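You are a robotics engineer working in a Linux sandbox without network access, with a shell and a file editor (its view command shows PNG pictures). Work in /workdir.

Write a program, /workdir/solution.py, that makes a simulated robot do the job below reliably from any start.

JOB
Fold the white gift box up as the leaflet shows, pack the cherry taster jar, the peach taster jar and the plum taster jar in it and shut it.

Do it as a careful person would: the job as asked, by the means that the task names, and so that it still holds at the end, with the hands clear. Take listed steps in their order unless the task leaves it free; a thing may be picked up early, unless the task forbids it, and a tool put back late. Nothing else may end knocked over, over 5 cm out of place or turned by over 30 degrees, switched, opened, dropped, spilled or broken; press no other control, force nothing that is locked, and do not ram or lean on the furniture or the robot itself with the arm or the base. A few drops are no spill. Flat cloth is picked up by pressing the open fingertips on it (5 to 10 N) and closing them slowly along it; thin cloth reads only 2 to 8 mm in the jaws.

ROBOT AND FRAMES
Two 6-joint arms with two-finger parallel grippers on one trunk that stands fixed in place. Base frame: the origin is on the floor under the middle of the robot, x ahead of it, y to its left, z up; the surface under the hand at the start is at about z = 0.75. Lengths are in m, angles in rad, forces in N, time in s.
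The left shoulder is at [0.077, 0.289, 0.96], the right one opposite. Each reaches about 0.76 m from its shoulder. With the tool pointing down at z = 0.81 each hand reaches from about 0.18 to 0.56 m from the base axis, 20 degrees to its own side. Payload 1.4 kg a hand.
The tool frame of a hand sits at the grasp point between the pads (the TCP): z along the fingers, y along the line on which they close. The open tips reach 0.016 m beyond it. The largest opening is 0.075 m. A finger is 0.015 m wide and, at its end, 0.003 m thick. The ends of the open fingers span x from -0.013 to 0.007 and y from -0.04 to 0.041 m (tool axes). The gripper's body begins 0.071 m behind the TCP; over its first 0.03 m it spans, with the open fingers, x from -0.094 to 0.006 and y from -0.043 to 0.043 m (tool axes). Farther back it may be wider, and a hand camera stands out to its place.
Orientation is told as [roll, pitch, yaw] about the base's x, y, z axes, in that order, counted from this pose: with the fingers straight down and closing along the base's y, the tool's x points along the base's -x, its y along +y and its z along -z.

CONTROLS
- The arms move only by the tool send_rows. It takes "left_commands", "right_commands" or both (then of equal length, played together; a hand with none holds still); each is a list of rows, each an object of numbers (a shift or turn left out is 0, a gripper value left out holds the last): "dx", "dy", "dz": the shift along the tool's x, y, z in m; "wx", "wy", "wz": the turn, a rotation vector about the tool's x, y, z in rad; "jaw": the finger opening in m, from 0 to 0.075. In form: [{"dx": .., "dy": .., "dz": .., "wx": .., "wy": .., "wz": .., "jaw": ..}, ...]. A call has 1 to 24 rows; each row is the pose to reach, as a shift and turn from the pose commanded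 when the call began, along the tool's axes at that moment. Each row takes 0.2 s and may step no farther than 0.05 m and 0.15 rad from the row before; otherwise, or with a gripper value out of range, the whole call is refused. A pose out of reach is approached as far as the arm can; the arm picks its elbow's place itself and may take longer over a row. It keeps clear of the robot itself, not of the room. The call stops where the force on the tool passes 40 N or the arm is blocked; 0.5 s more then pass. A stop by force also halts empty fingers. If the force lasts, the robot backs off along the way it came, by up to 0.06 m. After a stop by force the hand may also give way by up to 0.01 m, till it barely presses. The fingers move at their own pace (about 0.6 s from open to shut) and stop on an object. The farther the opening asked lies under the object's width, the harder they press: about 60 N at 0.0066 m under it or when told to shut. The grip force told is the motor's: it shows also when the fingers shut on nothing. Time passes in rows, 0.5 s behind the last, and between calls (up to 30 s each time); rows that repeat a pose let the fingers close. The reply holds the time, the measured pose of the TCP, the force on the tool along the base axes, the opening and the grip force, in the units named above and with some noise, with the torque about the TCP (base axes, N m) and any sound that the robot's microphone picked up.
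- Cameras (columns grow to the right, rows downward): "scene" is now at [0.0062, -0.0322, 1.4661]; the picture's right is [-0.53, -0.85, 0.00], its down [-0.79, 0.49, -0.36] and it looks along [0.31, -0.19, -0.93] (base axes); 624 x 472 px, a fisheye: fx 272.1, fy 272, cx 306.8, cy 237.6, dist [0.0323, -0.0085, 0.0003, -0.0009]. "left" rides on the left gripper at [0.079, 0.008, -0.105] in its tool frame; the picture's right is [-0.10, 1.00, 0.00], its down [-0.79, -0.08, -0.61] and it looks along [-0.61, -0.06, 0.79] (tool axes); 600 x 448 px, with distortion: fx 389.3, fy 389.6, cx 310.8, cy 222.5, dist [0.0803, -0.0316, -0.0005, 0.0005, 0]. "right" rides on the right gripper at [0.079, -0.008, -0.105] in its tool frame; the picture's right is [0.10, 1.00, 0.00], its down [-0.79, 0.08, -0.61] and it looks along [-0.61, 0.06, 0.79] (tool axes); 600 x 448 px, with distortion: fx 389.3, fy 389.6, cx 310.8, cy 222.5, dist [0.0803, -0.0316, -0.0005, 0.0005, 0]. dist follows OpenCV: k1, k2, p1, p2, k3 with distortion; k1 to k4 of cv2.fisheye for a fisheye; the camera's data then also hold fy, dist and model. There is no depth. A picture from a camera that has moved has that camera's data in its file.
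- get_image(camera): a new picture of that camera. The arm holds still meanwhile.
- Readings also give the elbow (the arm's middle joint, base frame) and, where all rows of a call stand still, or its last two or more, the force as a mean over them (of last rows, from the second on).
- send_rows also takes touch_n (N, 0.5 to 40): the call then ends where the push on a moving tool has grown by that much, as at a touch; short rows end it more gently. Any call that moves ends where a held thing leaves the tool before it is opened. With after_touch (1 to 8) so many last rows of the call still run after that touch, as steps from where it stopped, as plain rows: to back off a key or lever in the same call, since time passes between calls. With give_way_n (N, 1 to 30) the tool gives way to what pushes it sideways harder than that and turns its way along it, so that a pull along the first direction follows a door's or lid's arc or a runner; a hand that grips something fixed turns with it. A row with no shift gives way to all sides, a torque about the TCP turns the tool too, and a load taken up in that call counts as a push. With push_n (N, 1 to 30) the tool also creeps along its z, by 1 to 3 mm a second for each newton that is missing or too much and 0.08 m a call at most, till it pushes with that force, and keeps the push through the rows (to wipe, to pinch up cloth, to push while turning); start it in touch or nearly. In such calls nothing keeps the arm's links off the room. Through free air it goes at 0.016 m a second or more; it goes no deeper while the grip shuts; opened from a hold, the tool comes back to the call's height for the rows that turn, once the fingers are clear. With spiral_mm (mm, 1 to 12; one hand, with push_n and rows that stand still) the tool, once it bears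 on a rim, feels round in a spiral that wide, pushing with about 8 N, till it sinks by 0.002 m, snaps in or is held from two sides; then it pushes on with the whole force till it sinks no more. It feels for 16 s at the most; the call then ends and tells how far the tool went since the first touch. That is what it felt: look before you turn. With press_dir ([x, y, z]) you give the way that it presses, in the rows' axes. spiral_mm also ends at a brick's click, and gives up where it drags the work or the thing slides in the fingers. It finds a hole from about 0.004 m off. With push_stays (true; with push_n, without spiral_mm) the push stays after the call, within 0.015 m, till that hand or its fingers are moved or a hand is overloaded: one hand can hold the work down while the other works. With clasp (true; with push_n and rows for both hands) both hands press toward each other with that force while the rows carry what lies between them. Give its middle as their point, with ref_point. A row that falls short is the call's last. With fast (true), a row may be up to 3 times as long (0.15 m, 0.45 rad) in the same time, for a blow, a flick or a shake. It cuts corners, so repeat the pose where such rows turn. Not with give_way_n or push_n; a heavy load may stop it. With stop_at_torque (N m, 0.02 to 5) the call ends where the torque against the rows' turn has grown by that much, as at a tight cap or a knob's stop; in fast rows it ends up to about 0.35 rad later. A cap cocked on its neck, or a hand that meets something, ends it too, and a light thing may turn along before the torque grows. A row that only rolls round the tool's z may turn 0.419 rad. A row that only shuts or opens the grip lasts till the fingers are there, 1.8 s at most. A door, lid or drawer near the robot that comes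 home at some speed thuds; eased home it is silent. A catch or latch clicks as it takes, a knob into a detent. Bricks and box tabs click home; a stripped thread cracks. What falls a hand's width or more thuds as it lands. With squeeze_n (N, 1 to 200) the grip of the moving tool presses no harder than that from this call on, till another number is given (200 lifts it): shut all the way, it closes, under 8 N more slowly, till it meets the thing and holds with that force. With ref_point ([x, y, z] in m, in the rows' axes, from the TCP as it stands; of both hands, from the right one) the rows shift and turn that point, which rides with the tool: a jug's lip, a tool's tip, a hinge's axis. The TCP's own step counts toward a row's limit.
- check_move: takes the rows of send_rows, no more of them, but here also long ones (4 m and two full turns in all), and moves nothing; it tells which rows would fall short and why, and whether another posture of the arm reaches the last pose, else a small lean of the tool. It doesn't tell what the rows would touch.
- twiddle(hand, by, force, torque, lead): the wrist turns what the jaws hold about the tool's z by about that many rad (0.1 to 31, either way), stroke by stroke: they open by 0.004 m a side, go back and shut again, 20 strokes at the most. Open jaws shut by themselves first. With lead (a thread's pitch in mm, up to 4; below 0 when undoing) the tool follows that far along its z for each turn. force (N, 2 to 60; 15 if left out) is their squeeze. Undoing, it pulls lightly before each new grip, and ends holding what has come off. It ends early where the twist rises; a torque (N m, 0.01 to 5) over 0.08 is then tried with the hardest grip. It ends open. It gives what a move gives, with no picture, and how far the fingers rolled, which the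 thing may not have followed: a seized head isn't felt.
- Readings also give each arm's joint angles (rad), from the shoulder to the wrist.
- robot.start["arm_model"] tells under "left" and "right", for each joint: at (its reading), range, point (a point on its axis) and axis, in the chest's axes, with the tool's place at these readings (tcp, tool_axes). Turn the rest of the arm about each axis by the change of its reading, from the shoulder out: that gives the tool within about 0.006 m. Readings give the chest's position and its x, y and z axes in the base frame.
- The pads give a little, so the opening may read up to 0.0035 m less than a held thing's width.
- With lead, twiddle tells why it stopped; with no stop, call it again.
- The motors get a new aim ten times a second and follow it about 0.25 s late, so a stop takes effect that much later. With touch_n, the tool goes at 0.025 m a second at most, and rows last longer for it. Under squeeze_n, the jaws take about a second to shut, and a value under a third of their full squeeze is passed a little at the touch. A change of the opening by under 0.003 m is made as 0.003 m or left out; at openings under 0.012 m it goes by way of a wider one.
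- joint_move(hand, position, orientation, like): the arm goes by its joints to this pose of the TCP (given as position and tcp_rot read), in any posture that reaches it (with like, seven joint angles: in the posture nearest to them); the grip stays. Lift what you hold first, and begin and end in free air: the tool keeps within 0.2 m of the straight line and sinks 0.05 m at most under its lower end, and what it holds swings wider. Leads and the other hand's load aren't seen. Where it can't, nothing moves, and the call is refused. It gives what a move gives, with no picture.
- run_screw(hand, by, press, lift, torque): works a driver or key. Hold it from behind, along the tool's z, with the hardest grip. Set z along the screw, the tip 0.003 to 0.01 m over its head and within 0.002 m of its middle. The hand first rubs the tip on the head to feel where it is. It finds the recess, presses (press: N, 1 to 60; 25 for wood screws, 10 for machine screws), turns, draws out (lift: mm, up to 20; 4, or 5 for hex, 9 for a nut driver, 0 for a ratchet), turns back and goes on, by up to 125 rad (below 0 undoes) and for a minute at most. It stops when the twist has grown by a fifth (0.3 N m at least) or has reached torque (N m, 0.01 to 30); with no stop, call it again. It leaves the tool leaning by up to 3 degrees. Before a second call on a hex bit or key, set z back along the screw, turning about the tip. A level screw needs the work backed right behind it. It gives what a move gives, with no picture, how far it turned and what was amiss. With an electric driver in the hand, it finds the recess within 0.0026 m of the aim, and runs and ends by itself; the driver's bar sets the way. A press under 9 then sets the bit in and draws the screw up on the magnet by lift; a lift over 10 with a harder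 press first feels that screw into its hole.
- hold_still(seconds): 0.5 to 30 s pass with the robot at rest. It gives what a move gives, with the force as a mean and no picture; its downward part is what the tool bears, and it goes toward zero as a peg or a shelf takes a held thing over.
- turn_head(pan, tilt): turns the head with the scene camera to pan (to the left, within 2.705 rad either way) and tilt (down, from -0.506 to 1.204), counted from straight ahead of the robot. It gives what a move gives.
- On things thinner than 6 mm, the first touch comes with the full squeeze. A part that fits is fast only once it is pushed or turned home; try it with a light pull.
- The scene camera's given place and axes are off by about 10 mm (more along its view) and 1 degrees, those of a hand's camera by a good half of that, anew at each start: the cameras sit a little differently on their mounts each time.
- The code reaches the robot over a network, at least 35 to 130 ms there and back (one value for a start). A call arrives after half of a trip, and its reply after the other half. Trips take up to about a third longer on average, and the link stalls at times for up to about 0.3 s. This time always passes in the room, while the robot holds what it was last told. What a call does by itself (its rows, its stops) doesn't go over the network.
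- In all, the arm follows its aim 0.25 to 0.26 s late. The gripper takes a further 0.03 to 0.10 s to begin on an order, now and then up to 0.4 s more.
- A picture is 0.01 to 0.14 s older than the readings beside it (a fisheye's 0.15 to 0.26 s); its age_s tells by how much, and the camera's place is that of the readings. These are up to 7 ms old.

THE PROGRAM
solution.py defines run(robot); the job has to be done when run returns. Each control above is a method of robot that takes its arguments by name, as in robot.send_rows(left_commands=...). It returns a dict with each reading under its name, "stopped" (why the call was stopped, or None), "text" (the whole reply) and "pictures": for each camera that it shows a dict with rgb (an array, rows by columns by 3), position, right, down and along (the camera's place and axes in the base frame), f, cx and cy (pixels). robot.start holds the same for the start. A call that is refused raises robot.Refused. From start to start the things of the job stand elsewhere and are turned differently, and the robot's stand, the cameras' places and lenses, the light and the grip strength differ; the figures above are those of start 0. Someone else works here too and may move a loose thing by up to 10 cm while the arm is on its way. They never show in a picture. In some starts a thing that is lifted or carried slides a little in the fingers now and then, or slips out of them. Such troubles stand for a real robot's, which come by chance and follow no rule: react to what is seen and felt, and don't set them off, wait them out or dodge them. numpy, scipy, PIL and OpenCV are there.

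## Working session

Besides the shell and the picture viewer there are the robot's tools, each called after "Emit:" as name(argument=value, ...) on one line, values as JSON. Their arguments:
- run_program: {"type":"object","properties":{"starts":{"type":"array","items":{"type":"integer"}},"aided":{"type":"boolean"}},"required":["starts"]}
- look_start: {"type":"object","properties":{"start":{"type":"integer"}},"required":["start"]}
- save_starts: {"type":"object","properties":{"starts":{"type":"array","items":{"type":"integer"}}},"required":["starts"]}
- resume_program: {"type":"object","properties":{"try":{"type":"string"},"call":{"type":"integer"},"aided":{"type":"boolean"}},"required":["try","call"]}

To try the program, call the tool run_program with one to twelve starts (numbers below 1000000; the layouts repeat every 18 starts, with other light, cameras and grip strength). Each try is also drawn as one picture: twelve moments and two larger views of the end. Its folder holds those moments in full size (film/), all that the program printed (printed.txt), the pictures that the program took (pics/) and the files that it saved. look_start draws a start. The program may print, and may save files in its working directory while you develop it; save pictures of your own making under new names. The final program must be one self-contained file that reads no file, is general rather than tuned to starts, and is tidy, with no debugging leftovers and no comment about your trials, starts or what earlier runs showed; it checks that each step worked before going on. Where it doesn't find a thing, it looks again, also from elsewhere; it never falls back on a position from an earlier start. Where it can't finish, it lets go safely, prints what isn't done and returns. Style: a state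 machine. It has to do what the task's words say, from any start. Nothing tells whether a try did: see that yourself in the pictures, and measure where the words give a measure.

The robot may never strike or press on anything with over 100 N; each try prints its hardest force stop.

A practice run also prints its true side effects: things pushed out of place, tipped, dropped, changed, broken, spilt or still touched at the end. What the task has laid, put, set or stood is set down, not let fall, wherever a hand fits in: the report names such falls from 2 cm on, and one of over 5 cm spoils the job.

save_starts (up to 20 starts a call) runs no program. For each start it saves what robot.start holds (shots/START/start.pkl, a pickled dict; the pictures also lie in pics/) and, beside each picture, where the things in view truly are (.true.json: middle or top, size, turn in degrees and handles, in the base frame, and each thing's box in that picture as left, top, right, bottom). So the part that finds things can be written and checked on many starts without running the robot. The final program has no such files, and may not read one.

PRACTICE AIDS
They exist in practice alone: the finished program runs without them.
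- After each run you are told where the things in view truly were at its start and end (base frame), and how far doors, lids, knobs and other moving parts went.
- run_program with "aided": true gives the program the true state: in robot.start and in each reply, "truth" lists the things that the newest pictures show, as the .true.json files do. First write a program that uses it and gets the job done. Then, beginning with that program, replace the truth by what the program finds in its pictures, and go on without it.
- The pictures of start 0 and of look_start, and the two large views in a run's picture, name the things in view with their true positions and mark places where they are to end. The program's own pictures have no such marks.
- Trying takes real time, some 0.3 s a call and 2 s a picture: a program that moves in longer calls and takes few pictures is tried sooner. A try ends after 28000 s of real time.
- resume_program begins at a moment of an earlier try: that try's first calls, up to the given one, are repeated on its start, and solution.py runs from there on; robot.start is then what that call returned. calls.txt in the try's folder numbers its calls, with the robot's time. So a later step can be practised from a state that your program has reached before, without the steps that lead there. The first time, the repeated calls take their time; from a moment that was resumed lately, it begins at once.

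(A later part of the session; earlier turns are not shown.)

```bash
cd /workdir; cat src/track.py src/find.py
```

```text
# ---------------------------------------------------------------- following the box in pictures

def edge_samples(step=5 * MM):
    """Points along the panels' outlines: panel, place, outward normal and whether the edge is cut."""
    rows = []
    for k, p in enumerate(PANELS):
        corners = p.outline
        sense = np.sign(cv2.contourArea(corners.astype(np.float32), True))
        for i, (a, b) in enumerate(zip(corners, np.roll(corners, -1, 0))):
            length = np.linalg.norm(b - a)
            n = int(length / step + 0.2)
            for t in (np.arange(n) + 0.5) / max(n, 1):
                rows.append((k, *(a + t * (b - a)), *(sense * np.array([b[1] - a[1], a[0] - b[0]]) / length), i not in p.creases))
    rows = np.array(rows, float)
    return rows[:, 0].astype(int), rows[:, 1:3], rows[:, 3:5], rows[:, 5] > 0


def lineage():
    """Which creases move which panel."""
    moves = np.zeros((len(PANELS), len(PANELS)), bool)
    for k, p in enumerate(PANELS[1:], 1):
        moves[k] = moves[INDEX[p.parent]]
        moves[k, k] = True
    return moves


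EDGE_PANEL, EDGE_POINT, EDGE_NORMAL, EDGE_CUT = edge_samples()
MOVES = lineage()


def first_hit(frames, eye, pts):
    """For rays from the eye through points: the nearest panel met, and how far along (1 is at the point)."""
    nearest, which = np.full(len(pts), np.inf), np.full(len(pts), -1)
    for k, (p, F) in enumerate(zip(PANELS, frames)):
        origin, rays = (eye - F[:3, 3]) @ F[:3, :3], (pts - eye) @ F[:3, :3]
        level = CARD if origin[2] > CARD / 2 else 0.0
        t = (level - origin[2]) / np.where(abs(rays[:, 2]) < 1e-9, 1e-9, rays[:, 2])
        hit = (t > 0) & (t < nearest) & (p.beyond((origin + rays * t[:, None]).T) < 0)
        nearest[hit], which[hit] = t[hit], k
    return nearest, which


def visible_edges(box, view, T):
    """The edge points that a camera at T should show: panel, place, outward direction, and contrast class."""
    frames = box.frames
    eye = T[:3, 3]
    R, p = frames[EDGE_PANEL, :3, :3], frames[EDGE_PANEL, :3, 3]
    height = ((eye - p) * R[:, :, 2]).sum(1) - CARD / 2
    X = np.einsum("nij,nj->ni", R, np.c_[EDGE_POINT, CARD * (height > 0)]) + p
    N = np.einsum("nij,nj->ni", R[:, :, :2], EDGE_NORMAL)
    to_eye = eye - X
    distance = np.linalg.norm(to_eye, axis=1)
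    px = view.project(X, T)
    ok = (px > 4).all(1) & (px < view.size - 5).all(1) & (to_eye @ T[:3, 2] < -0.5 * distance * (not view.fisheye) - 0.02)
    ok[ok] = first_hit(frames, eye, X[ok] - N[ok] * 0.3 * MM)[0] > 1 - 2.5 * MM / distance[ok]
    k, X, N, cut, distance, height = EDGE_PANEL[ok], X[ok], N[ok], EDGE_CUT[ok], distance[ok], height[ok]
    facing = ((eye - X) * N).sum(1) / distance
    sideways = N + (X - eye) / distance[:, None] * facing[:, None]
    sideways /= np.linalg.norm(sideways, axis=1, keepdims=True) + 1e-9
    behind = first_hit(frames, eye, X + sideways * 2.5 * MM)[1]
    broad = abs(height) / distance > 0.15
    strong = broad & ((behind < 0) | (cut & (facing > 0.3)))
    return k[strong], X[strong], N[strong], np.cross(frames[k[strong], :3, 2], N[strong])


class Sight:
    """A picture made ready for finding the card's edges."""

    def __init__(self, view, T, balls):
        self.view, self.T = view, T
        rgb = cv2.GaussianBlur(view.rgb.astype(np.float32), (0, 0), 0.7)
        self.pale = np.log(rgb[..., 2] + 12)
        self.hidden = np.zeros(self.pale.shape, np.float32)
        centres = apply(inv(T), balls[:, :3])
        ring = np.linspace(0, 2 * np.pi, 12, endpoint=False)
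        for c, r in zip(centres, balls[:, 3] + 3 * MM):
            if c[2] > 0.3 * norm(c) and norm(c) > 1.2 * r:
                u = unit(np.cross(c, EX))
                rim = c + r * (np.outer(np.cos(ring), u) + np.outer(np.sin(ring), np.cross(unit(c), u)))
                cv2.fillConvexPoly(self.hidden, np.clip(view.pixels(rim), -2000, 2000).astype(np.int32), 1)

    def profiles(self, px, normals, offsets):
        """How much each place along the normals looks like the end of a white face."""
        at = (px[:, None] + normals[:, None] * offsets[:, None]).astype(np.float32)
        step = normals[:, None].astype(np.float32) * 0.8
        grab = lambda img, p: cv2.remap(img, p[..., 0], p[..., 1], cv2.INTER_LINEAR, borderMode=cv2.BORDER_REPLICATE)
        drop = grab(self.pale, at - step) - grab(self.pale, at + step)
        peak = (drop >= np.roll(drop, 1, 1)) & (drop > np.roll(drop, -1, 1))
        peak[:, [0, -1]] = False
        return np.clip((drop - 0.05) / 0.15, 0, 1) * peak * (grab(self.hidden, at) < 0.5)


def skew_rows(G, X):
    """Rows of the Jacobian for a small turn about the origin and a shift."""
    return np.c_[np.cross(X, G), G]


def fit(box, sights, pose_sd, angle_sd, camera_sd, reach=(24, 12, 6, 3, 2)):
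    """Fit the box and the cameras' poses to the edges in some pictures, each held to its prior by a spread."""
    n = len(PANELS)
    sd = np.r_[pose_sd, angle_sd, np.concatenate(camera_sd)] + 1e-7
    x = np.zeros(len(sd))

    def state(x):
        eyes = [nudged(sight.T, c) for sight, c in zip(sights, x[6 + n:].reshape(-1, 6))]
        return Box(nudged(box.T, x[:6]), box.angles + x[6:6 + n]), eyes

    for span in reach:
        now, eyes = state(x)
        frames = now.frames
        pivots = np.array([apply(F, p.pivot) for F, p in zip(frames, PANELS)])
        axes = np.array([F[:3, :3] @ p.axis for F, p in zip(frames, PANELS)])
        offsets = np.arange(-2 * span - 1, 2 * span + 1.1, 0.25 if span < 4 else 0.5)
        rows, votes, panels = [], [], []
        for i, (sight, T) in enumerate(zip(sights, eyes)):
            k, X, N, along = visible_edges(now, sight.view, T)
            if not len(k):
                continue
            px = sight.view.project(X, T)
            D = np.stack([sight.view.project(X + e * 1e-4, T) - px for e in np.eye(3)], -1) / 1e-4
            tangent = np.einsum("nij,nj->ni", D, along)
            normals = np.c_[tangent[:, 1], -tangent[:, 0]] / (np.linalg.norm(tangent, axis=1, keepdims=True) + 1e-9)
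            G = np.einsum("ni,nij->nj", normals, D)
            sign = np.sign((G * N).sum(1))[:, None]
            normals, G = normals * sign, G * sign
            J = np.zeros((len(k), len(x)))
            J[:, :6] = skew_rows(G, X - now.T[:3, 3])
            J[:, 6:6 + n] = (np.cross(axes[None], X[:, None] - pivots[None]) * G[:, None]).sum(2) * MOVES[k]
            J[:, 6 + n + 6 * i:12 + n + 6 * i] = -skew_rows(G, X - T[:3, 3])
            seen = sight.hidden[px[:, 1].astype(int), px[:, 0].astype(int)] < 0.5
            rows.append(J[seen] * sd)
            votes.append(sight.profiles(px, normals, offsets)[seen])
            panels.append(k[seen])
        if not rows:
            return None
        J, V, k = np.vstack(rows), np.vstack(votes), np.concatenate(panels)
        step = np.zeros(len(x))
        for width in span * np.array([1, 1, 0.8, 0.6, 0.5, 0.4, 0.4]):
            w = V * np.exp(-0.5 * ((offsets - (J @ step)[:, None]) / width) ** 2)
            total = w.sum(1)
            weight = total / (total + 0.15) / (1.5 ** 2 + width ** 2)
            H = (J.T * weight) @ J + np.eye(len(x))
            step = np.linalg.solve(H, J.T @ (weight * (w @ offsets) / (total + 1e-9)) - x / sd)
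        x = x + step * sd
    now, eyes = state(x)
    matched = total > 0.3
    return Fit(now, eyes, np.linalg.inv(H) * np.outer(sd, sd), np.bincount(k, minlength=n), np.bincount(k[matched], minlength=n))


class Fit:
    def __init__(self, box, cameras, cov, expected, found):
        self.box, self.cameras, self.cov, self.expected, self.found = box, cameras, cov, expected, found
        self.sd = np.sqrt(np.diag(cov))
        self.share = found.sum() / max(expected.sum(), 1)


# ---------------------------------------------------------------- finding things from above

def path_samples(corners, step=5 * MM):
    """Points along an anticlockwise path, and its outward normals."""
    points, normals = [], []
    for a, b in zip(np.array(corners[:-1], float), np.array(corners[1:], float)):
        t = np.arange(step / 2, norm(b - a), step) / norm(b - a)
        points += list(a + t[:, None] * (b - a))
        normals += [unit([b[1] - a[1], a[0] - b[0]])] * len(t)
    return np.array(points), np.array(normals)


def blank_outline():
    beside = np.c_[EDGE_POINT + 4 * MM * EDGE_NORMAL].T
    free = np.min([p.beyond(beside) for p in PANELS], 0) > 0
    return EDGE_POINT[free], EDGE_NORMAL[free]


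TRAY = np.array([120, 260, 11]) * MM
LEAFLET = np.array([420, 200, 270]) * MM
BLANK_OUTLINE = blank_outline()
TRAY_OUTLINE = path_samples(TRAY[:2] / 2 * [(-1, -1), (1, -1), (1, 1), (-1, 1), (-1, -1)])
LEAFLET_FOOT = path_samples([(0.08, 0.23), (0, 0.21), (0, -0.21), (0.08, -0.23)])
TABLE_CORNER = path_samples([(0, 0.9), (0, 0), (0.55, 0)], 10 * MM)


class Plan:
    """A picture laid out on a level, as if seen from straight above."""
    STEP = 4 * MM
    XS, YS = np.arange(0.05, 1.0, STEP), np.arange(-0.7, 0.8, STEP)

    def __init__(self, sight, height):
        grid = vec(self.XS[:, None], self.YS, TABLE + height)
        self.red, self.green, self.blue = np.log(np.moveaxis(sight.view.sample(grid, T=sight.T), -1, 0) + np.float32(8))
        self.clear = sight.view.sample(grid, 1 - sight.hidden, sight.T)

    def match(self, feature, contrast, outline, yaws, blur=1.0, allowed=None):
        """The best place of an outline within which a feature is higher than outside, and the share that fits."""
        smooth = cv2.GaussianBlur(feature, (0, 0), blur)
        slope = np.array(np.gradient(smooth)) * 2.5 * blur
        slope *= self.clear / np.maximum(np.hypot(*slope), contrast)
        size = 2 * int(norm(outline[0]).max() / self.STEP) + 5
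        best = -1, None
        for yaw in yaws:
            points, normals = (v @ turn(yaw * EZ)[:2, :2].T for v in outline)
            kernels = np.zeros((size, size, 2), np.float32)
            np.add.at(kernels, tuple((points / self.STEP + size // 2).round().astype(int).T), -normals / len(points))
            score = sum(cv2.filter2D(slope[i], -1, kernels[..., i], borderType=cv2.BORDER_CONSTANT) for i in (0, 1))
            if allowed is not None:
                score *= allowed
            i, j = np.unravel_index(score.argmax(), score.shape)
            if score[i, j] > best[0]:
                best = score[i, j], on_table(self.XS[i], self.YS[j], yaw)
        return best


def find_blank(sight):
    plan = Plan(sight, CARD)
    return plan.match(plan.blue, 0.15, BLANK_OUTLINE, np.arange(-180, 180, 2.5) * DEG, 1.3)


def find_tray(sight):
    plan = Plan(sight, TRAY[2])
    return plan.match(plan.red - plan.green, 0.25, TRAY_OUTLINE, np.arange(-90, 90, 2.5) * DEG)


def find_table(sight):
    """The table's near right corner; the table lies along its x and y."""
    plan = Plan(sight, 0)
    plan.clear[plan.XS < 0.215] *= 0.3
    return plan.match(plan.red - plan.blue, 0.25, TABLE_CORNER, np.arange(-60, 60, 1.5) * DEG, 2)


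def find_leaflet(sight, table):
    """The middle of the leaflet's foot; the leaflet leans along its x."""
    plan = Plan(sight, 0)
    depth = apply(inv(table), vec(plan.XS[:, None], plan.YS, TABLE))[..., 0]
    return plan.match(plan.blue, 0.25, LEAFLET_FOOT, heading(table) + np.arange(-30, 31, 1.5) * DEG, 1.3, (depth > 0.3) & (depth < 0.7))


JAR_RADIUS, JAR_HEIGHT = 21 * MM, 38 * MM
# How much darker than its white label each jar's lid is, in the logarithms of red, green and blue.
LIDS = {"cherry": (0.5, 1.7, 1.6), "peach": (0.0, 0.5, 1.4), "plum": (1.2, 1.8, 1.1)}


def find_jar(sight, name, around, span):
    """The foot of the standing jar with this lid, within a span of a place on the level it stands on, and how clearly it shows."""
    step = max(MM, span / 130)
    axis = np.arange(-span, span, step)
    grid = around + vec(axis[:, None], axis, JAR_HEIGHT)
    colour = np.log(sight.view.sample(grid, T=sight.T) + np.float32(8))
    reach = int(JAR_RADIUS / step)
    clear = cv2.erode(sight.view.sample(grid, 1 - sight.hidden, sight.T), np.ones((reach, reach)), borderValue=0) > 0.5
    patch = vec(*np.ogrid[-reach:reach + 1, -reach:reach + 1]) * step / MM
    tint, best = unit(LIDS[name]).astype(np.float32), (0, around)
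    mean = lambda mask: cv2.filter2D(colour, -1, mask / np.float32(mask.sum()))
    for yaw in np.arange(0, 180, 15) * DEG:
        along, across = np.moveaxis(patch @ turn(yaw * EZ)[:2, :2], -1, 0)
        label, lid = mean((abs(along) < 14.5) & (abs(across) < 6)), norm(patch) < 19
        darker = np.array([label - mean(lid & (s * across > 7) & (t * along > 0)) for s in (1, -1) for t in (1, -1)])
        depth = darker @ tint
        score = (depth - 2.5 * norm(darker - depth[..., None] * tint)).mean(0) - 1.5 * depth.std(0)
        i, j = np.unravel_index((score * clear).argmax(), score.shape)
        if score[i, j] * clear[i, j] > best[0]:
            best = score[i, j], grid[i, j] - JAR_HEIGHT * EZ
            global DBG; DBG = darker[:, i, j].mean(0)
    return best
```

```bash
cd /workdir; cat src/plan.py src/rig.py
```

```text
# ---------------------------------------------------------------- room to move

# Balls (x, z or x, y, z, then radius) that fill a finger and the rest of a hand, in the tool frame.
FINGER = np.array([(-3.5, 13.5, 2), (3.5, 13.5, 2), (-10, 6, 2.5), (3.5, 6, 2.5), (-17, -3, 3), (-7, -3, 3), (3, -3, 3),
                   (-26, -13, 4), (-12, -13, 4), (2, -13, 4), (-37, -24, 6), (-18, -24, 6), (0, -24, 6),
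                   (-55, -38, 8), (-37, -38, 8), (-19, -38, 8), (-2, -38, 8),
                   (-88, -54, 12), (-67, -52, 12), (-45, -54, 12), (-23, -54, 12), (-2, -54, 12)]) * MM
BODY = np.array([(x, y, -76, 19) for x in (-80, -44, -8) for y in (-28, 0, 28)]
                + [(-44, 0, -110, 33), (-44, 0, -150, 34), (0, 0, -122, 9), (22, 0, -122, 9), (44, 0, -122, 9),
                   (84, 0, -112, 27)]) * MM
HAND = np.vstack([np.c_[FINGER[:, 0], s * FINGER[:, 2], FINGER[:, 1:]] for s in (1, -1)] + [BODY])
OPENING = np.outer(np.repeat([0.5, -0.5, 0], [len(FINGER), len(FINGER), len(BODY)]), EY)
RADII = np.r_[HAND[:, 3], np.array([37, 40] + [42] * 10 + [45]) * MM].astype(np.float32)
DEPTH = np.r_[TIP[2] - HAND[:, 2], [0.2] * 4]
OUTER = len(DEPTH)
NEED = np.clip(2 * MM + 0.08 * DEPTH, 2 * MM, 14 * MM).astype(np.float32)
COARSE = np.flatnonzero((RADII > 7 * MM) | (RADII < 2.2 * MM))


def balls(arm, q, jaw, base=None):
    """The centres of the balls that fill an arm, from its fingertips back to its foot."""
    T, P, axes = arm.chain.forward(q)
    foot, shoulder, elbow, wrist, bend = np.moveaxis(P, -2, 0)[:5]
    back, steps = np.cross(unit(wrist - elbow), axes[..., 2, :]), np.linspace(0, 1, 5)
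    links = [2 * bend - apply(T, arm.chain.wrist), bend] + [wrist + t * (elbow - wrist + back * 50 * MM) for t in steps]
    links += [elbow + t * (shoulder - elbow) for t in steps] + [foot]
    hand = apply(T, HAND[:, :3] + np.asarray(jaw)[..., None, None] * OPENING)
    centres = np.concatenate([hand, np.stack(links, -2)], -2).astype(np.float32)
    return apply((arm.base() if base is None else base).astype(np.float32), centres)


def both_balls(arm, q, jaw, give=0):
    """An arm's balls as they truly lie and as the robot is told; both must keep clear of the other arm's."""
    return np.array([balls(arm, q, jaw), balls(arm, q - arm.bend(q) + give, jaw, np.eye(4))])


def standing(arm):
    return both_balls(arm, arm.q[None], arm.gap, arm.chain.inverse(arm.aim)[0] - arm.chain.inverse(arm.reading)[0])


class Slab:
    """An obstacle: an upright block, or with a radius a round thing."""

    def __init__(self, x, y, yaw, length, width, top, radius=0.0):
        self.seat, self.half, self.top, self.radius = on_table(x, y, yaw), np.array([length, width]) / 2, top, radius
        self.back = inv(self.seat).astype(np.float32)

    def distance(self, pts):
        """How far points (3 by n) are from the block."""
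        d = self.back[:3, :3] @ pts + self.back[:3, 3:]
        outside = lambda d: np.sqrt((np.maximum(d, 0) ** 2).sum(0)) + np.minimum(d.max(0), 0)
        return outside(np.array([outside(abs(d[:2]) - self.half[:, None].astype(np.float32)) - self.radius, d[2] - self.top]))


ROBOT_BODY = [Slab(0, 0, 0, 0.32, 0.84, 0.15), Slab(0, 0, 0, 0.12, 0.12, 0.8)]


def columns(pts):
    return np.ascontiguousarray(pts.reshape(-1, 3).T, np.float32)


def gap_among(pts, obstacles):
    flat = columns(pts)
    return np.min([slab.distance(flat) for slab in obstacles] + [np.ones_like(flat[0])], 0).reshape(pts.shape[:-1])


# A room is a clearance in units of its need: 1 is the least that is comfortable.

def room_at(centres, box, seat, touched=(), depth=0):
    """The outer balls' room at the box; the fingers' ends may touch some panels."""
    local = apply(inv(seat).astype(np.float32), centres[:, :OUTER])
    gap = box.distance(columns(local), touched, np.tile(DEPTH < depth, len(local)))
    return (gap.reshape(-1, OUTER) - RADII[:OUTER]) / NEED


def room_around(centres, things):
    """The outer balls' room at things on the table and, true or told, at the robot's body."""
    outer = centres[..., :OUTER, :]
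    gap = np.minimum(gap_among(outer[0], things), gap_among(outer, ROBOT_BODY).min(0))
    return (gap - RADII[:OUTER]) / (NEED + 6 * MM)


def room_between(a, b):
    """The room of one arm's coarse balls from the other arm."""
    a, b, radii = a[..., COARSE, :], b[..., COARSE, :], RADII[COARSE]
    squares = -2 * a @ np.swapaxes(b, -1, -2)
    squares += (a * a).sum(-1)[..., None] + 1e-6
    squares += (b * b).sum(-1)[..., None, :]
    gaps = np.sqrt(squares, out=squares)
    gaps -= radii[:, None]
    return (gaps.min(-2).min(0) - radii) / (14 * MM)


def free_room(arm, q, jaw, other, box, things):
    """The rooms of an arm's postures among all that stands still."""
    centres = both_balls(arm, q, jaw)
    near = np.minimum(room_at(centres[0], box.local(), box.seat()), room_around(centres, things))
    return np.c_[near, room_between(standing(other), centres)]


def lack(room):
    """Shortfalls for rooms: a mild one below 1.6 and a steep one below 0.8."""
    return np.concatenate([1.6 - room, 4 * (0.8 - room)], -1)


def cost_of(shortfalls):
    return (np.maximum(shortfalls, 0) ** 2).sum(-1)


def newton_step(value, slope, damping, least, most):
    """The bounded, damped step that does most for linearised shortfalls."""
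    near = value > -0.3 * abs(slope).sum(1)
    value, slope = value[near], slope[near]
    step, held = np.zeros(len(least)), np.zeros(len(least), bool)
    for share in (1, 0.6, 0.6, 0.6, 0.5, 0.5):
        active = value + slope @ step > 0
        pull = slope[active].T @ (value + slope @ step)[active] + damping * step
        held = ((step <= least) & (pull > 0)) | ((step >= most) & (pull < 0))
        step = np.clip(step - share * np.linalg.solve(slope[active].T @ slope[active] + np.diag(damping + 1e9 * held), pull), least, most)
    return step


def descend(shortfalls, x, lo, hi, rounds):
    """Lower the cost from each row of x; every round goes on with only so many of the best."""
    span = hi - lo
    probes = np.vstack([np.zeros(len(span)), np.diag(span)[span > 0] * 1e-3])
    tries = [dict(cost=np.inf, next=row, damping=1.0) for row in x]
    for count in rounds:
        tries = sorted(tries, key=lambda t: t["cost"])[:count]
        values = shortfalls(np.vstack([t["next"] + probes for t in tries])).reshape(len(tries), len(probes), -1)
        for t, value in zip(tries, values):
            cost = cost_of(value[0])
            t["damping"] *= 0.5 if cost < t["cost"] else 5
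            if cost < t["cost"]:
                t.update(cost=cost, x=t["next"], value=value[0], slope=(value[1:] - value[0]).T / 1e-3)
            least, most = ((bound - t["x"])[span > 0] / span[span > 0] for bound in (lo, hi))
            step = newton_step(t["value"], t["slope"], t["damping"] * (20 * t["cost"] + 5), least, most)
            t["next"] = t["x"] + step @ probes[1:] / 1e-3
    best = min(tries, key=lambda t: t["cost"])
    return best["x"], best["cost"]


def route(arm, goal, jaw, other, box, things):
    """Joint angles that lead an arm through free air to a goal, or None."""
    start, t = arm.q, np.linspace(0, 1, 9)[1:, None]

    def judge(vias):
        stops = np.concatenate([np.tile(start, (len(vias), 1, 1)), vias.reshape(-1, 2, 6), np.tile(goal, (len(vias), 1, 1))], 1)
        legs = np.diff(stops, axis=1)
        q = stops[:, :-1, None] + t * legs[:, :, None]
        room = free_room(arm, q.reshape(-1, 6), jaw, other, box, things).reshape(len(vias), -1)
        length = (legs * [2, 2, 2, 1, 1, 0.7]).reshape(len(vias), -1)
        return np.c_[2 * lack(room), 0.3 * (4 - room), length, -length], room.min(1)

    lo, hi = np.tile(arm.chain.lo + 0.15, 2), np.tile(arm.chain.hi - 0.15, 2)
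    least = min(0.4, free_room(arm, np.array([start, goal]), jaw, other, box, things).min() - 0.3)
    vias = straight = np.r_[(2 * start + goal) / 3, (start + 2 * goal) / 3]
    for spread, enough in ((0.3, 3), (0.7, least), (1.2, least)):
        if judge(vias[None])[1][0] > enough:
            break
        tries = np.clip(straight + spread * RANDOM.normal(size=(40, 12)), lo, hi)
        tries = tries[np.argsort(cost_of(judge(tries)[0]))]
        vias = descend(lambda x: judge(x)[0], tries, lo, hi, [2] * 2 + [1] * 5)[0]
    return np.vstack([vias.reshape(2, 6), goal]) if judge(vias[None])[1][0] > least else None


def tool_turn(lean_x, lean_y, roll):
    """A tool rolled about the vertical, its fingers then swung toward x and y by these angles."""
    return turn(vec(lean_y, -lean_x, 0)) @ turn(vec(0, 0, roll)) @ DOWN


def placed(R, p, point=TIP):
    """The tool pose that has a point of the tool at p."""
    return pose(R, p - rotate(R, point))


def backed(T, distance):
    return shifted(T, -np.asarray(distance)[..., None] * T[..., :3, 2])


GAZE = unit([-0.42, 0, 0.91])


def viewpoints(arm, target, distance, count):
    """Random reachable postures whose camera has the target in the clear part of its picture."""
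    R = tool_turn(*RANDOM.uniform(-1.1, 1.1, (2, count)), RANDOM.uniform(-np.pi, np.pi, count))
    q, leeway = arm.solve(placed(R, target, arm.mount[:3, 3] + GAZE * RANDOM.uniform(*distance, (count, 1))))
    return q[leeway > 0.15]


# ---------------------------------------------------------------- the robot

class Rig:
    """Moves the arms along paths of true joint angles, and takes pictures."""

    def __init__(self, robot):
        self.robot = robot
        self.arms = [Arm(robot.start, side) for side in ("left", "right")]
        self.scene_error = np.zeros(6)
        self.reply, self.clicks = robot.start, 0

    def other(self, arm):
        return self.arms[arm is self.arms[0]]

    def take(self, reply):
        self.reply = reply
        self.clicks += "click" in reply["text"]
        for arm in self.arms:
            arm.read(reply)
        return reply

    def rows(self, ways, speed):
        """For each arm the aims of its joints and its opening in every row, along straight lines between given ones."""
        ways = {arm: np.vstack([arm.aims, way]) for arm, way in ways.items()}
        stops = np.arange(len(next(iter(ways.values()))))
        along = lambda way, t: np.stack([np.interp(t, stops, k) for k in way.T], -1)
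        t, steps = np.linspace(0, stops[-1], 16 * stops[-1] + 1), []
        for arm, way in ways.items():
            fine = along(way, t)
            T = arm.chain.forward(fine[:, :6])[0]
            steps += [norm(np.diff(T[:, :3, 3], axis=0)) / (0.2 * speed),
                      norm(rotvec(T[1:, :3, :3] @ np.swapaxes(T[:-1, :3, :3], 1, 2))) / min(0.13, 1.2 * speed),
                      np.abs(np.diff(fine[:, :6], axis=0)).max(1) / 0.16, np.abs(np.diff(fine[:, 6])) / 0.02]
        count = np.r_[0, np.cumsum(np.max(steps, 0) + 1e-6)]
        t = np.interp(np.linspace(0, count[-1], int(count[-1]) + 2)[1:], count, t)
        return {arm: along(way, t) for arm, way in ways.items()}

    def send(self, paths, options):
        """One call's worth of rows; gives how many were done before a stop or one that fell short, else None."""
        commands, poses = {}, {}
        for arm, path in paths.items():
            poses[arm] = np.array([arm.aim, *arm.chain.forward(path[:24, :6])[0]])
            commands[arm.side + "_commands"] = rows = []
            for D, jaw in zip(inv(arm.aim) @ poses[arm][1:], path[:, 6]):
                rows.append(dict(zip(("dx", "dy", "dz", "wx", "wy", "wz"), map(float, np.r_[D[:3, 3], rotvec(D[:3, :3])]))))
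                if abs(jaw - arm.jaw) > 4 * MM or (jaw == path[-1, 6] and jaw != arm.jaw):
                    rows[-1]["jaw"] = arm.jaw = float(np.clip(jaw, 0, WIDE))
            arm.aim = poses[arm][-1]
        reply = self.take(self.robot.send_rows(**commands, **options))
        if reply["stopped"]:
            row = re.search(r"stopped in row (\d+)", reply["text"])
            done = int(row[1]) - 1 if row else len(rows) - 1
            for arm in self.arms:
                arm.aim = arm.reading
            for arm, path in paths.items():
                arm.jaw = path[done, 6]
            return done
        short = re.search(r"out of reach.*?row (\d+).*?short by ([\d.]+) m and ([\d.]+) rad", reply["text"])
        if short:
            for arm in paths:
                last, missed = poses[arm][int(short[1]) - 1:][:2]
                step = difference(missed, last)
                lost = (float(short[2]) + 0.1 * float(short[3])) / (norm(step[3:]) + 0.1 * norm(step[:3]) + 1e-9)
                arm.aim, arm.astray = nudged(last, max(1 - lost, 0) * step), True
            return int(short[1]) - 1

    def follow(self, ways, speed, rest=0, persist=0, **options):
        """Play aims of the joints; so many times go on although something slid out from between the fingers."""
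        idle = {arm: arm.aims[None] for arm in self.arms if arm not in ways}
        paths = {arm: np.vstack([path] + [path[-1]] * rest) for arm, path in self.rows(ways, speed).items()}
        for first in range(0, len(next(iter(paths.values()))), 24):
            done = self.send({arm: path[first:] for arm, path in paths.items()}, options)
            if done is not None:
                slid = "left the tool" in str(self.reply["stopped"])
                if slid and idle:
                    self.send(self.rows(idle, speed), {})
                rest_of_way = {arm: path[first + done:] for arm, path in paths.items()}
                return bool(slid and persist) and self.follow(rest_of_way, speed, rest, persist - 1, **options)
        return True

    def move_together(self, motions, speed=0.18, dwell=0, **options):
        """Take arms through true joint angles, leaning on the soft joints so that the fingertips exert given loads."""
        ways = {arm: np.c_[qs - arm.bend(qs) + arm.give(qs, loads), np.broadcast_to(jaws, len(qs))] for arm, (qs, jaws, loads) in motions.items()}
        done = self.follow(ways, speed, **options)
        if done and dwell:
            self.take(self.robot.hold_still(seconds=dwell))
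        return done

    def settle(self, arm):
        """In free air, tell an arm its pose anew if a row has fallen short."""
        if arm.astray:
            T, angles = arm.reading, self.reply[arm.side + "_joint angles"]
            turned = Rotation.from_matrix(T[:3, :3] @ DOWN).as_euler("xyz")
            try:
                self.take(self.robot.joint_move(hand=arm.side, position=T[:3, 3].tolist(), orientation=turned.tolist(), like=list(angles)))
                arm.aim, arm.astray = T, False
            except self.robot.Refused:
                pass

    def move(self, arm, qs, jaws=None, **options):
        return self.move_together({arm: (np.atleast_2d(qs), arm.jaw if jaws is None else jaws, np.zeros(6))}, **options)

    def sight(self, arm=None):
        """A picture from a hand's camera, or from the scene camera, with the camera's true pose."""
        name = arm.side if arm else "scene"
        self.picture = self.robot.get_image(camera=name)
        view = View(self.picture["pictures"][name])
        T = arm.camera(view.T) if arm else nudged(view.T, self.scene_error)
        return Sight(view, T, np.vstack([np.c_[balls(a, a.q, a.gap), RADII] for a in self.arms]))
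```

```bash
cd /workdir; cat src/step.py src/cal.py src/cell.py
```

```text
# ---------------------------------------------------------------- planning a step for one or two hands

class Key:
    """A pose of a hand in the frame of the box's seat, for many candidate plans at once.

    Keys are played by stage; those of two hands in the same stage are played together.
    """

    def __init__(self, stage, T, jaw, box, force=np.zeros(3), touched=(), depth=30 * MM, torque=np.zeros(3), gap=None,
                 speed=0.1, rest=0, **options):
        self.stage, self.T, self.jaw, self.box, self.touched, self.depth = stage, T, jaw, box, touched, depth
        self.force, self.torque = (np.broadcast_to(v, T.shape[:-2] + (3,)) for v in (force, torque))
        self.gap, self.fixed = np.broadcast_to(jaw if gap is None else gap, T.shape[:-2]), False
        self.pace = dict(speed=speed, rest=rest, **options)

    def load(self, seat):
        return np.concatenate([rotate(seat, self.force), rotate(seat, self.torque)], -1)


def moments(all_keys):
    """The keys in their order; each moment tells for the hands that move which of their keys they go to."""
    order = []
    for stage in sorted({key.stage for keys in all_keys for key in keys}):
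        lists = [[(hand, i) for i, key in enumerate(keys) if key.stage == stage] for hand, keys in enumerate(all_keys)]
        order += [dict(pairs) for pairs in zip(*filter(None, lists))]
    return order


class Job:
    """What the hands do in one step, the holding hand first, and the search for the details of their motions.

    A plan is a row of numbers: those of each motion, then the x, y and yaw of the box's seat.
    """

    def __init__(self, cell, *motions):
        self.cell, self.motions = cell, motions
        self.lo, self.hi = np.array([b for m in motions for b in m.bounds], float).T
        self.cuts = np.cumsum([len(m.bounds) for m in motions])

    def keys(self, x):
        """The keys of one plan, or without repetitions those of many."""
        all_keys = [m.keys(*part) for m, part in zip(self.motions, np.split(x.T, self.cuts))]
        if x.ndim > 1:
            all_keys = [list(dict.fromkeys(keys)) for keys in all_keys]
        for key in all_keys[-1]:
            if key.fixed:
                key.T = inv(on_table(*x.T[-3:])) @ key.T
        return all_keys

    def reach(self, arm, seats, keys):
        """An arm's joint angles at its keys, how far they give there, and the room that is left to its limits."""
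        T, load = seats @ np.array([key.T for key in keys]), np.array([key.load(seats) for key in keys])
        q, leeway = arm.solve(T)
        levers = arm.levers(q)
        give = (levers * load[..., None, :]).sum(-1) / STIFFNESS
        lag, tips = norm((levers[..., :3] * give[..., None]).sum(-2)), apply(T, TIP)
        borne = np.where(tips[..., 2] < TABLE + 10 * MM, self.cell.inside_table(tips) / (8 * MM), 9)
        jumps = abs(np.diff(q, axis=0)).max(2) * np.array([[a.fixed == b.fixed] for a, b in zip(keys, keys[1:])])
        return q, give, np.vstack([leeway / 0.07, arm.leeway(q + give) / 0.07, (78 * MM - lag) / (7 * MM), borne, (1.3 - jumps) / 0.25]).T

    def rooms(self, arms, x):
        """All the room that plans leave, and what else speaks against them."""
        seats, all_keys = on_table(*x[:, -3:].T), self.keys(x)
        rooms, centres, now, seen = [], [], {}, set()
        for arm, keys in zip(arms, all_keys):
            q, give, room = self.reach(arm, seats, keys)
            centres.append(both_balls(arm, q, np.array([key.gap for key in keys]), give))
            rooms += [room, room_around(centres[-1], self.cell.things).min(0)]
        for moment in moments(all_keys):
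            for hand, i in moment.items():
                now[hand] = all_keys[hand][i], centres[hand][:, i]
            box = all_keys[hand][i].box or box
            for key, at in now.values():
                if (id(key.T), key.gap.flat[0], id(box)) not in seen:
                    rooms.append(room_at(at[0], box, seats, key.touched, key.depth))
                    seen.add((id(key.T), key.gap.flat[0], id(box)))
            if len(now) == 2:
                rooms.append(room_between(now[0][1], now[1][1]))
        flaws = self.motions[0].strain(*all_keys)
        for m, part in zip(self.motions, np.split(x.T, self.cuts)):
            flaws = flaws + m.flaws(*part)
            rooms += [np.transpose([room]) for room in m.rooms(*part)]
        return np.hstack(rooms), np.transpose(flaws)

    def shortfalls(self, arms, x):
        rooms, flaws = self.rooms(arms, x)
        return np.c_[lack(rooms), flaws, -flaws, self.cell.seat_lack(on_table(*x[:, -3:].T))]

    def guesses(self, arms, lo, hi, count):
        """Random plans that are within easy reach: for each of some seats the best few of many draws for each hand."""
        seats = RANDOM.uniform(lo[-3:], hi[-3:], (400, 3))
        seats = seats[np.argsort(cost_of(self.cell.seat_lack(on_table(*seats.T))))[:40]]
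        x = RANDOM.uniform(lo, hi, (1600, len(lo)))
        x[:, -3:] = np.repeat(seats, 40, 0)
        parts, total = [], 0
        for arm, keys, part in zip(arms, self.keys(x), np.split(x, self.cuts, 1)):
            cost = cost_of(lack(self.reach(arm, on_table(*x[:, -3:].T), keys)[2])).reshape(40, 40)
            best = (np.argsort(cost)[:, :5] + 40 * np.arange(40)[:, None]).ravel()
            parts.append(part[best])
            total = total + cost.ravel()[best]
        x = np.hstack(parts + [np.repeat(seats, 5, 0)])[np.argsort(total)[:100]]
        return x[np.argsort(cost_of(self.shortfalls(arms, x)))[:count]]

    def search(self, arms, roam, rounds, first=None):
        """A plan for these arms, with the box where it is or up to a distance away."""
        seat = self.cell.box.seat()
        here, span = np.r_[seat[:2, 3], heading(seat)], roam * np.array([1, 1, 14])
        lo, hi = np.r_[self.lo, here - span], np.r_[self.hi, here + span]
        x = self.guesses(arms, lo, hi, rounds[0]) if first is None else [np.clip(first, lo, hi)]
        return Choice(self, arms, *descend(lambda x: self.shortfalls(arms, x), x, lo, hi, rounds))

    def best(self, roam=0.0, effort=2):
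        """Search with each arm in each part; search again while the best plan is cramped; then polish it."""
        rounds = [5] * 3 + [3] * 3 + [1] * 3
        choices = [self.search(arms, roam, rounds) for arms in (self.cell.arms, self.cell.arms[::-1])]
        for _ in range(effort):
            first = min(choices, key=lambda choice: choice.cost)
            if first.room < 1:
                choices += [self.search(c.arms, roam, rounds) for c in choices[:2] if c.cost < 4 * first.cost + 50]
        first = min(choices, key=lambda choice: choice.cost)
        return self.search(first.arms, roam, [1] * 8, first.x)


class Choice:
    """A job with its details settled."""

    def __init__(self, job, arms, x, cost):
        self.job, self.arms, self.x, self.cost = job, arms, x, cost
        self.room = job.rooms(arms, x[None])[0].min()
        self.seat, self.keys = on_table(*x[-3:]), job.keys(x)


# ---------------------------------------------------------------- calibration against the flat blank

FINGERTIPS = lambda gap: np.array([[5.7 * MM, s * (gap / 2 + 1.8 * MM), 15.1 * MM] for s in (1, -1)])


def find_fingertip(grey, guess):
    """The pixel of a dark finger's point against a brighter ground, or None."""
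    u, v = guess.round().astype(int)
    crop = cv2.resize(grey[v - 32:v + 40, u - 40:u + 40], None, fx=4, fy=4, interpolation=cv2.INTER_CUBIC)
    dark = crop < (np.percentile(crop, 3) + np.percentile(crop, 70)) / 2
    label, stats = cv2.connectedComponentsWithStats(dark.astype(np.uint8))[1:3]
    k = 1 + stats[1:, cv2.CC_STAT_AREA].argmax()
    top = stats[k, cv2.CC_STAT_TOP]
    row = np.flatnonzero(label[min(top + 20, len(label) - 1)] == k)
    if top == 0 or not 30 < len(row) < 75:
        return None
    return np.array([row.mean() + 0.5, top]) / 4 - 0.5 + [u - 40, v - 32]


class Survey:
    """Pictures of the flat blank from both hands, and the arm errors and blank's place that explain them."""

    def __init__(self, arms, box):
        self.arms, self.guess = arms, np.r_[box.T[:2, 3], heading(box.T)]
        self.place = self.guess
        self.shots = {arm: [] for arm in arms}
        self.tips = {}

    @property
    def box(self):
        return Box(on_table(*self.place))

    def add(self, arm, sight):
        """Measure a camera's pose against the blank; tells whether the blank was found."""
        box, fixed = self.box, (np.zeros(6), np.zeros(len(PANELS)))
        wide = len(self.shots[arm]) < 3
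        result = fit(box, [sight], *fixed, [np.repeat([0.06, 0.012], 3)], (40, 24, 12, 6, 3) if wide else (16, 8, 4))
        if result:
            sight.T = result.cameras[0]
            result = fit(box, [sight], *fixed, [np.repeat([0.1, 0.03], 3)], (3, 2))
        if not result or result.share < 0.65 or result.found.sum() < 45:
            return False
        weight = np.linalg.cholesky(np.linalg.inv(result.cov[-6:, -6:] + np.diag(np.repeat([0.0015, 0.0005], 3) ** 2))).T
        self.shots[arm].append((sight.view, inv(box.T) @ result.cameras[0], weight))
        return True

    def add_fingertips(self, arm):
        views = [shot[0] for shot in self.shots[arm]]
        grey = np.max([view.rgb.mean(2) for view in views], 0).astype(np.float32)
        found = [find_fingertip(grey, guess) for guess in views[0].project(FINGERTIPS(arm.gap), arm.mount)]
        if all(px is not None for px in found):
            self.tips[arm] = views[0], FINGERTIPS(arm.gap), np.array(found)

    def misfit(self, x):
        self.place = x[:3]
        parts = [(x[:3] - self.guess) / [0.015, 0.015, 0.03]]
        for arm, error in zip(self.arms, x[3:].reshape(2, -1)):
            arm.error = error
            parts.append((error - Arm.USUAL) / Arm.SPREAD)
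            if self.shots[arm]:
                views, relative, weights = zip(*self.shots[arm])
                seen, told = on_table(*self.place) @ np.array(relative), arm.camera(np.array([view.T for view in views]))
                gaps = np.c_[rotvec(seen[:, :3, :3] @ inv(told)[:, :3, :3]), seen[:, :3, 3] - told[:, :3, 3]]
                parts.append((np.array(weights) @ gaps[:, :, None]).ravel())
            if arm in self.tips:
                view, points, pixels = self.tips[arm]
                parts.append((view.project(points, arm.mount) - pixels).ravel() / 0.5)
        return np.concatenate(parts)

    def solve(self):
        """Update the arms' errors and the blank's place; gives the mean misfit."""
        x = np.r_[self.place, self.arms[0].error, self.arms[1].error]
        scale = np.r_[0.01, 0.01, 0.01, Arm.SPREAD, Arm.SPREAD]
        x = least_squares(self.misfit, x, x_scale=scale, loss="soft_l1", f_scale=2.5, max_nfev=8).x
        return np.abs(self.misfit(x)).mean()


class Trouble(Exception):
    """A step could not be carried out as planned."""


class Cell:
    """The robot at its table, and what it knows of the things there."""

    def __init__(self, robot):
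        self.rig = Rig(robot)
        self.arms = self.rig.arms
        self.box = Box(on_table(0.4, 0.15, 0))
        self.things = []

    def travel(self, arm, goal, jaw=None, keep_other=True):
        """Bring an arm to joint angles through free air."""
        jaw = arm.jaw if jaw is None else jaw
        for _ in range(3):
            self.rig.settle(arm)
            way = route(arm, goal, max(jaw, arm.gap), self.rig.other(arm), self.box, self.things)
            if way is None and not keep_other:
                self.park(self.rig.other(arm))
                return self.travel(arm, goal, jaw)
            if way is None:
                raise Trouble("no free way for the %s arm" % arm.side)
            self.rig.move(arm, way, jaw)
            if abs(arm.q - goal).max() < 0.04:
                return
            arm.astray = True
        raise Trouble("the %s arm is held up" % arm.side)

    def park(self, arm):
        side = np.sign(arm.chain.point[0, 1])
        self.travel(arm, arm.solve(pose(turn(side * 0.6 * EZ) @ DOWN, [0.25, side * 0.43, TABLE + 0.24]))[0])

    def inside_table(self, pts):
        """How far inside the table's near and right edges points lie."""
        return rotate(inv(self.table), pts - self.table[:3, 3])[..., :2].min(-1)

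    def seat_lack(self, seats):
        """What speaks against seats for the box: their distance, and things or the table's edge too near its panels."""
        now = self.box.seat()
        away = np.c_[seats[:, :2, 3] - now[:2, 3], 0.05 * (seats[:, :2, 0] - now[:2, 0])] / 0.12
        pts = apply(seats, np.vstack(self.box.local().corners()))
        room = np.c_[gap_among(pts, ROBOT_BODY + self.things) / (15 * MM), self.inside_table(pts[:, :4]) / (20 * MM)]
        return np.c_[away, -away, lack(room) * (abs(away).max() > 1e-5)]

    def perform(self, choice):
        """Play a plan's keys; tells whether the hands got through them."""
        seat, begun, done = self.box.seat(), set(), True
        joints = [arm.solve(seat @ np.array([key.T for key in keys]))[0] for arm, keys in zip(choice.arms, choice.keys)]

        first, second = choice.arms
        if len(joints) == 1 or room_between(both_balls(first, joints[0], WIDE), standing(second)).min() < 1.5:
            self.park(second)

        def manner(moment):
            hand, i = min(moment.items())
            pace = choice.keys[hand][i].pace
            return list(moment), pace, i == 0, i * (bool(pace["rest"]) or VERBOSE > 1)

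        for (hands, pace, arriving, _), group in groupby(moments(choice.keys), manner):
            group, motions = list(group), {}
            for hand in hands:
                arm, steps = choice.arms[hand], [moment[hand] for moment in group]
                keys = [choice.keys[hand][i] for i in steps]
                if arriving:
                    self.travel(arm, joints[hand][0], keys[0].jaw, keep_other=bool(begun))
                    begun.add(hand)
                else:
                    motions[arm] = joints[hand][steps], [key.jaw for key in keys], np.array([key.load(seat) for key in keys])
            done &= not motions or self.rig.move_together(motions, **pace)
            if VERBOSE and motions: note(self.rig, 'key %d' % steps[-1], arm, seat)
            if keys[-1].box:
                self.box = keys[-1].box.at(seat @ keys[-1].box.T)
        return done

    def drag_to(self, goal):
        """Slide the lying box toward a seat, as far as two hands can take it at once."""
        seat = self.box.seat()
        shift, spin = goal[:2, 3] - seat[:2, 3], wrap(heading(goal) - heading(seat))
        for share in min(1, 1.0 / (abs(spin) + 1e-6)) * np.array([1, 0.5]):
            stops = [inv(seat) @ on_table(*seat[:2, 3] + t * shift, heading(seat) + t * spin) for t in np.linspace(0, share, 4)]
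            choice = Job(self, Drag(self.box, stops), Drag(self.box, stops)).best()
            if VERBOSE: print('  drag share %.2f cost %.1f room %.2f' % (share, choice.cost, choice.room), choice.x)
            if choice.room > 0.5:
                return self.perform(choice)
        raise Trouble("the box can't be slid")

    def carry_to(self, goal):
        """Lift the box by its front wall and set it down on a seat, or on the way there."""
        seat = self.box.seat()
        shift, spin = goal[:2, 3] - seat[:2, 3], wrap(heading(goal) - heading(seat))
        for share in (1, 0.5):
            stops = [inv(seat) @ on_table(*seat[:2, 3] + t * shift, heading(seat) + t * spin) for t in np.linspace(0, share, 3 + int(2 * abs(spin)))]
            choice = Job(self, *carry_job(self.box, stops)).best()
            explain(choice)
            if choice.room > 0.5:
                return self.perform(choice)
        raise Trouble("the box can't be carried")

    def viewpoint(self, arm, names, avoid=()):
        """A posture from which a hand's camera shows much of the box, and of some panels above all."""
        target = self.box.spot("floor", 0, 15, 30) + 0.02 * RANDOM.normal(size=(4000, 3))
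        q = viewpoints(arm, target, (0.28, 0.36), len(target))
        other = self.rig.other(arm)
        side = np.sign(arm.chain.point[0, 1]) * (balls(arm, q, arm.jaw)[:, :OUTER, 1] - self.box.T[1, 3])
        q = q[side.min(1) > -0.05][:150]
        q = q[free_room(arm, q, arm.jaw, other, self.box, self.things).min(1) > 4]
        if not len(q):
            return None
        q = q[np.argsort(norm((q - arm.q) * [2, 2, 2, 1, 1, 0.7]) + RANDOM.random(len(q)))[:25]]
        weights = np.array([3 if p.name in names else 0.5 for p in PANELS])
        eyes = arm.tool_at(q) @ arm.mount
        worth = [weights @ np.sqrt(np.bincount(visible_edges(self.box, arm.lens, T)[0], minlength=len(PANELS))) for T in eyes]
        return q[np.argmax(worth)]

    def glance(self, names=()):
        """Pictures of the box from both hands and from the head."""
        sights = []
        for arm in sorted(self.arms, key=lambda arm: -arm.tool[2, 3]):
            goal = self.viewpoint(arm, names)
            if goal is None:
                self.park(arm)
            else:
                self.travel(arm, goal, keep_other=True)
                sights.append(arm)
        return [self.rig.sight(arm) for arm in sights + [None]]

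    def survey_table(self):
        """Find the blank, the tray, the table's edges and the leaflet in a picture of the scene camera."""
        sight = self.rig.sight()
        table = find_table(sight)[1]
        (share, blank), tray, foot = find_blank(sight), find_tray(sight)[1], find_leaflet(sight, table)[1]
        self.table = table
        self.things = [Slab(*tray[:2, 3], heading(tray), *TRAY[:2], 45 * MM),
                       Slab(*apply(foot, [LEAFLET[1] / 2, 0, 0])[:2], heading(foot), *LEAFLET[[1, 0, 2]])]
        return sight, Box(blank)

    def align_scene(self):
        sight = self.rig.sight()
        result = fit(self.box, [sight], np.zeros(6), np.zeros(len(PANELS)), [np.repeat([0.02, 0.015], 3)], (12, 8, 4, 3, 2))
        self.rig.scene_error = difference(result.cameras[0], sight.view.T)
        return result

    def calibrate(self):
        survey = Survey(self.arms, self.box)
        for arm in self.arms:
            target = apply(self.box.T, RANDOM.uniform([-0.1, -0.03, 0], [0.1, 0.12, 0], (5000, 3)))
            q = viewpoints(arm, target, (0.24, 0.33), len(target))
            q = q[free_room(arm, q, WIDE, self.rig.other(arm), self.box, self.things).min(1) > 4]
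            chosen = [q[norm(q - np.median(q, 0)).argmin()]]
            while len(chosen) < 14:
                chosen.append(q[norm((q[:, None] - chosen) * [2, 2, 2, 1, 1, 0.7]).min(1).argmax()])
            for goal in chosen:
                self.travel(arm, goal, WIDE)
                if survey.add(arm, self.rig.sight(arm)) and len(survey.shots[arm]) in (1, 3):
                    survey.solve()
                if len(survey.shots[arm]) == 9:
                    break
            if len(survey.shots[arm]) < 5:
                raise Trouble("the %s camera doesn't find the blank" % arm.side)
            survey.solve()
            survey.add_fingertips(arm)
            self.park(arm)
        misfit = survey.solve()
        self.box = survey.box
        return survey, misfit
```

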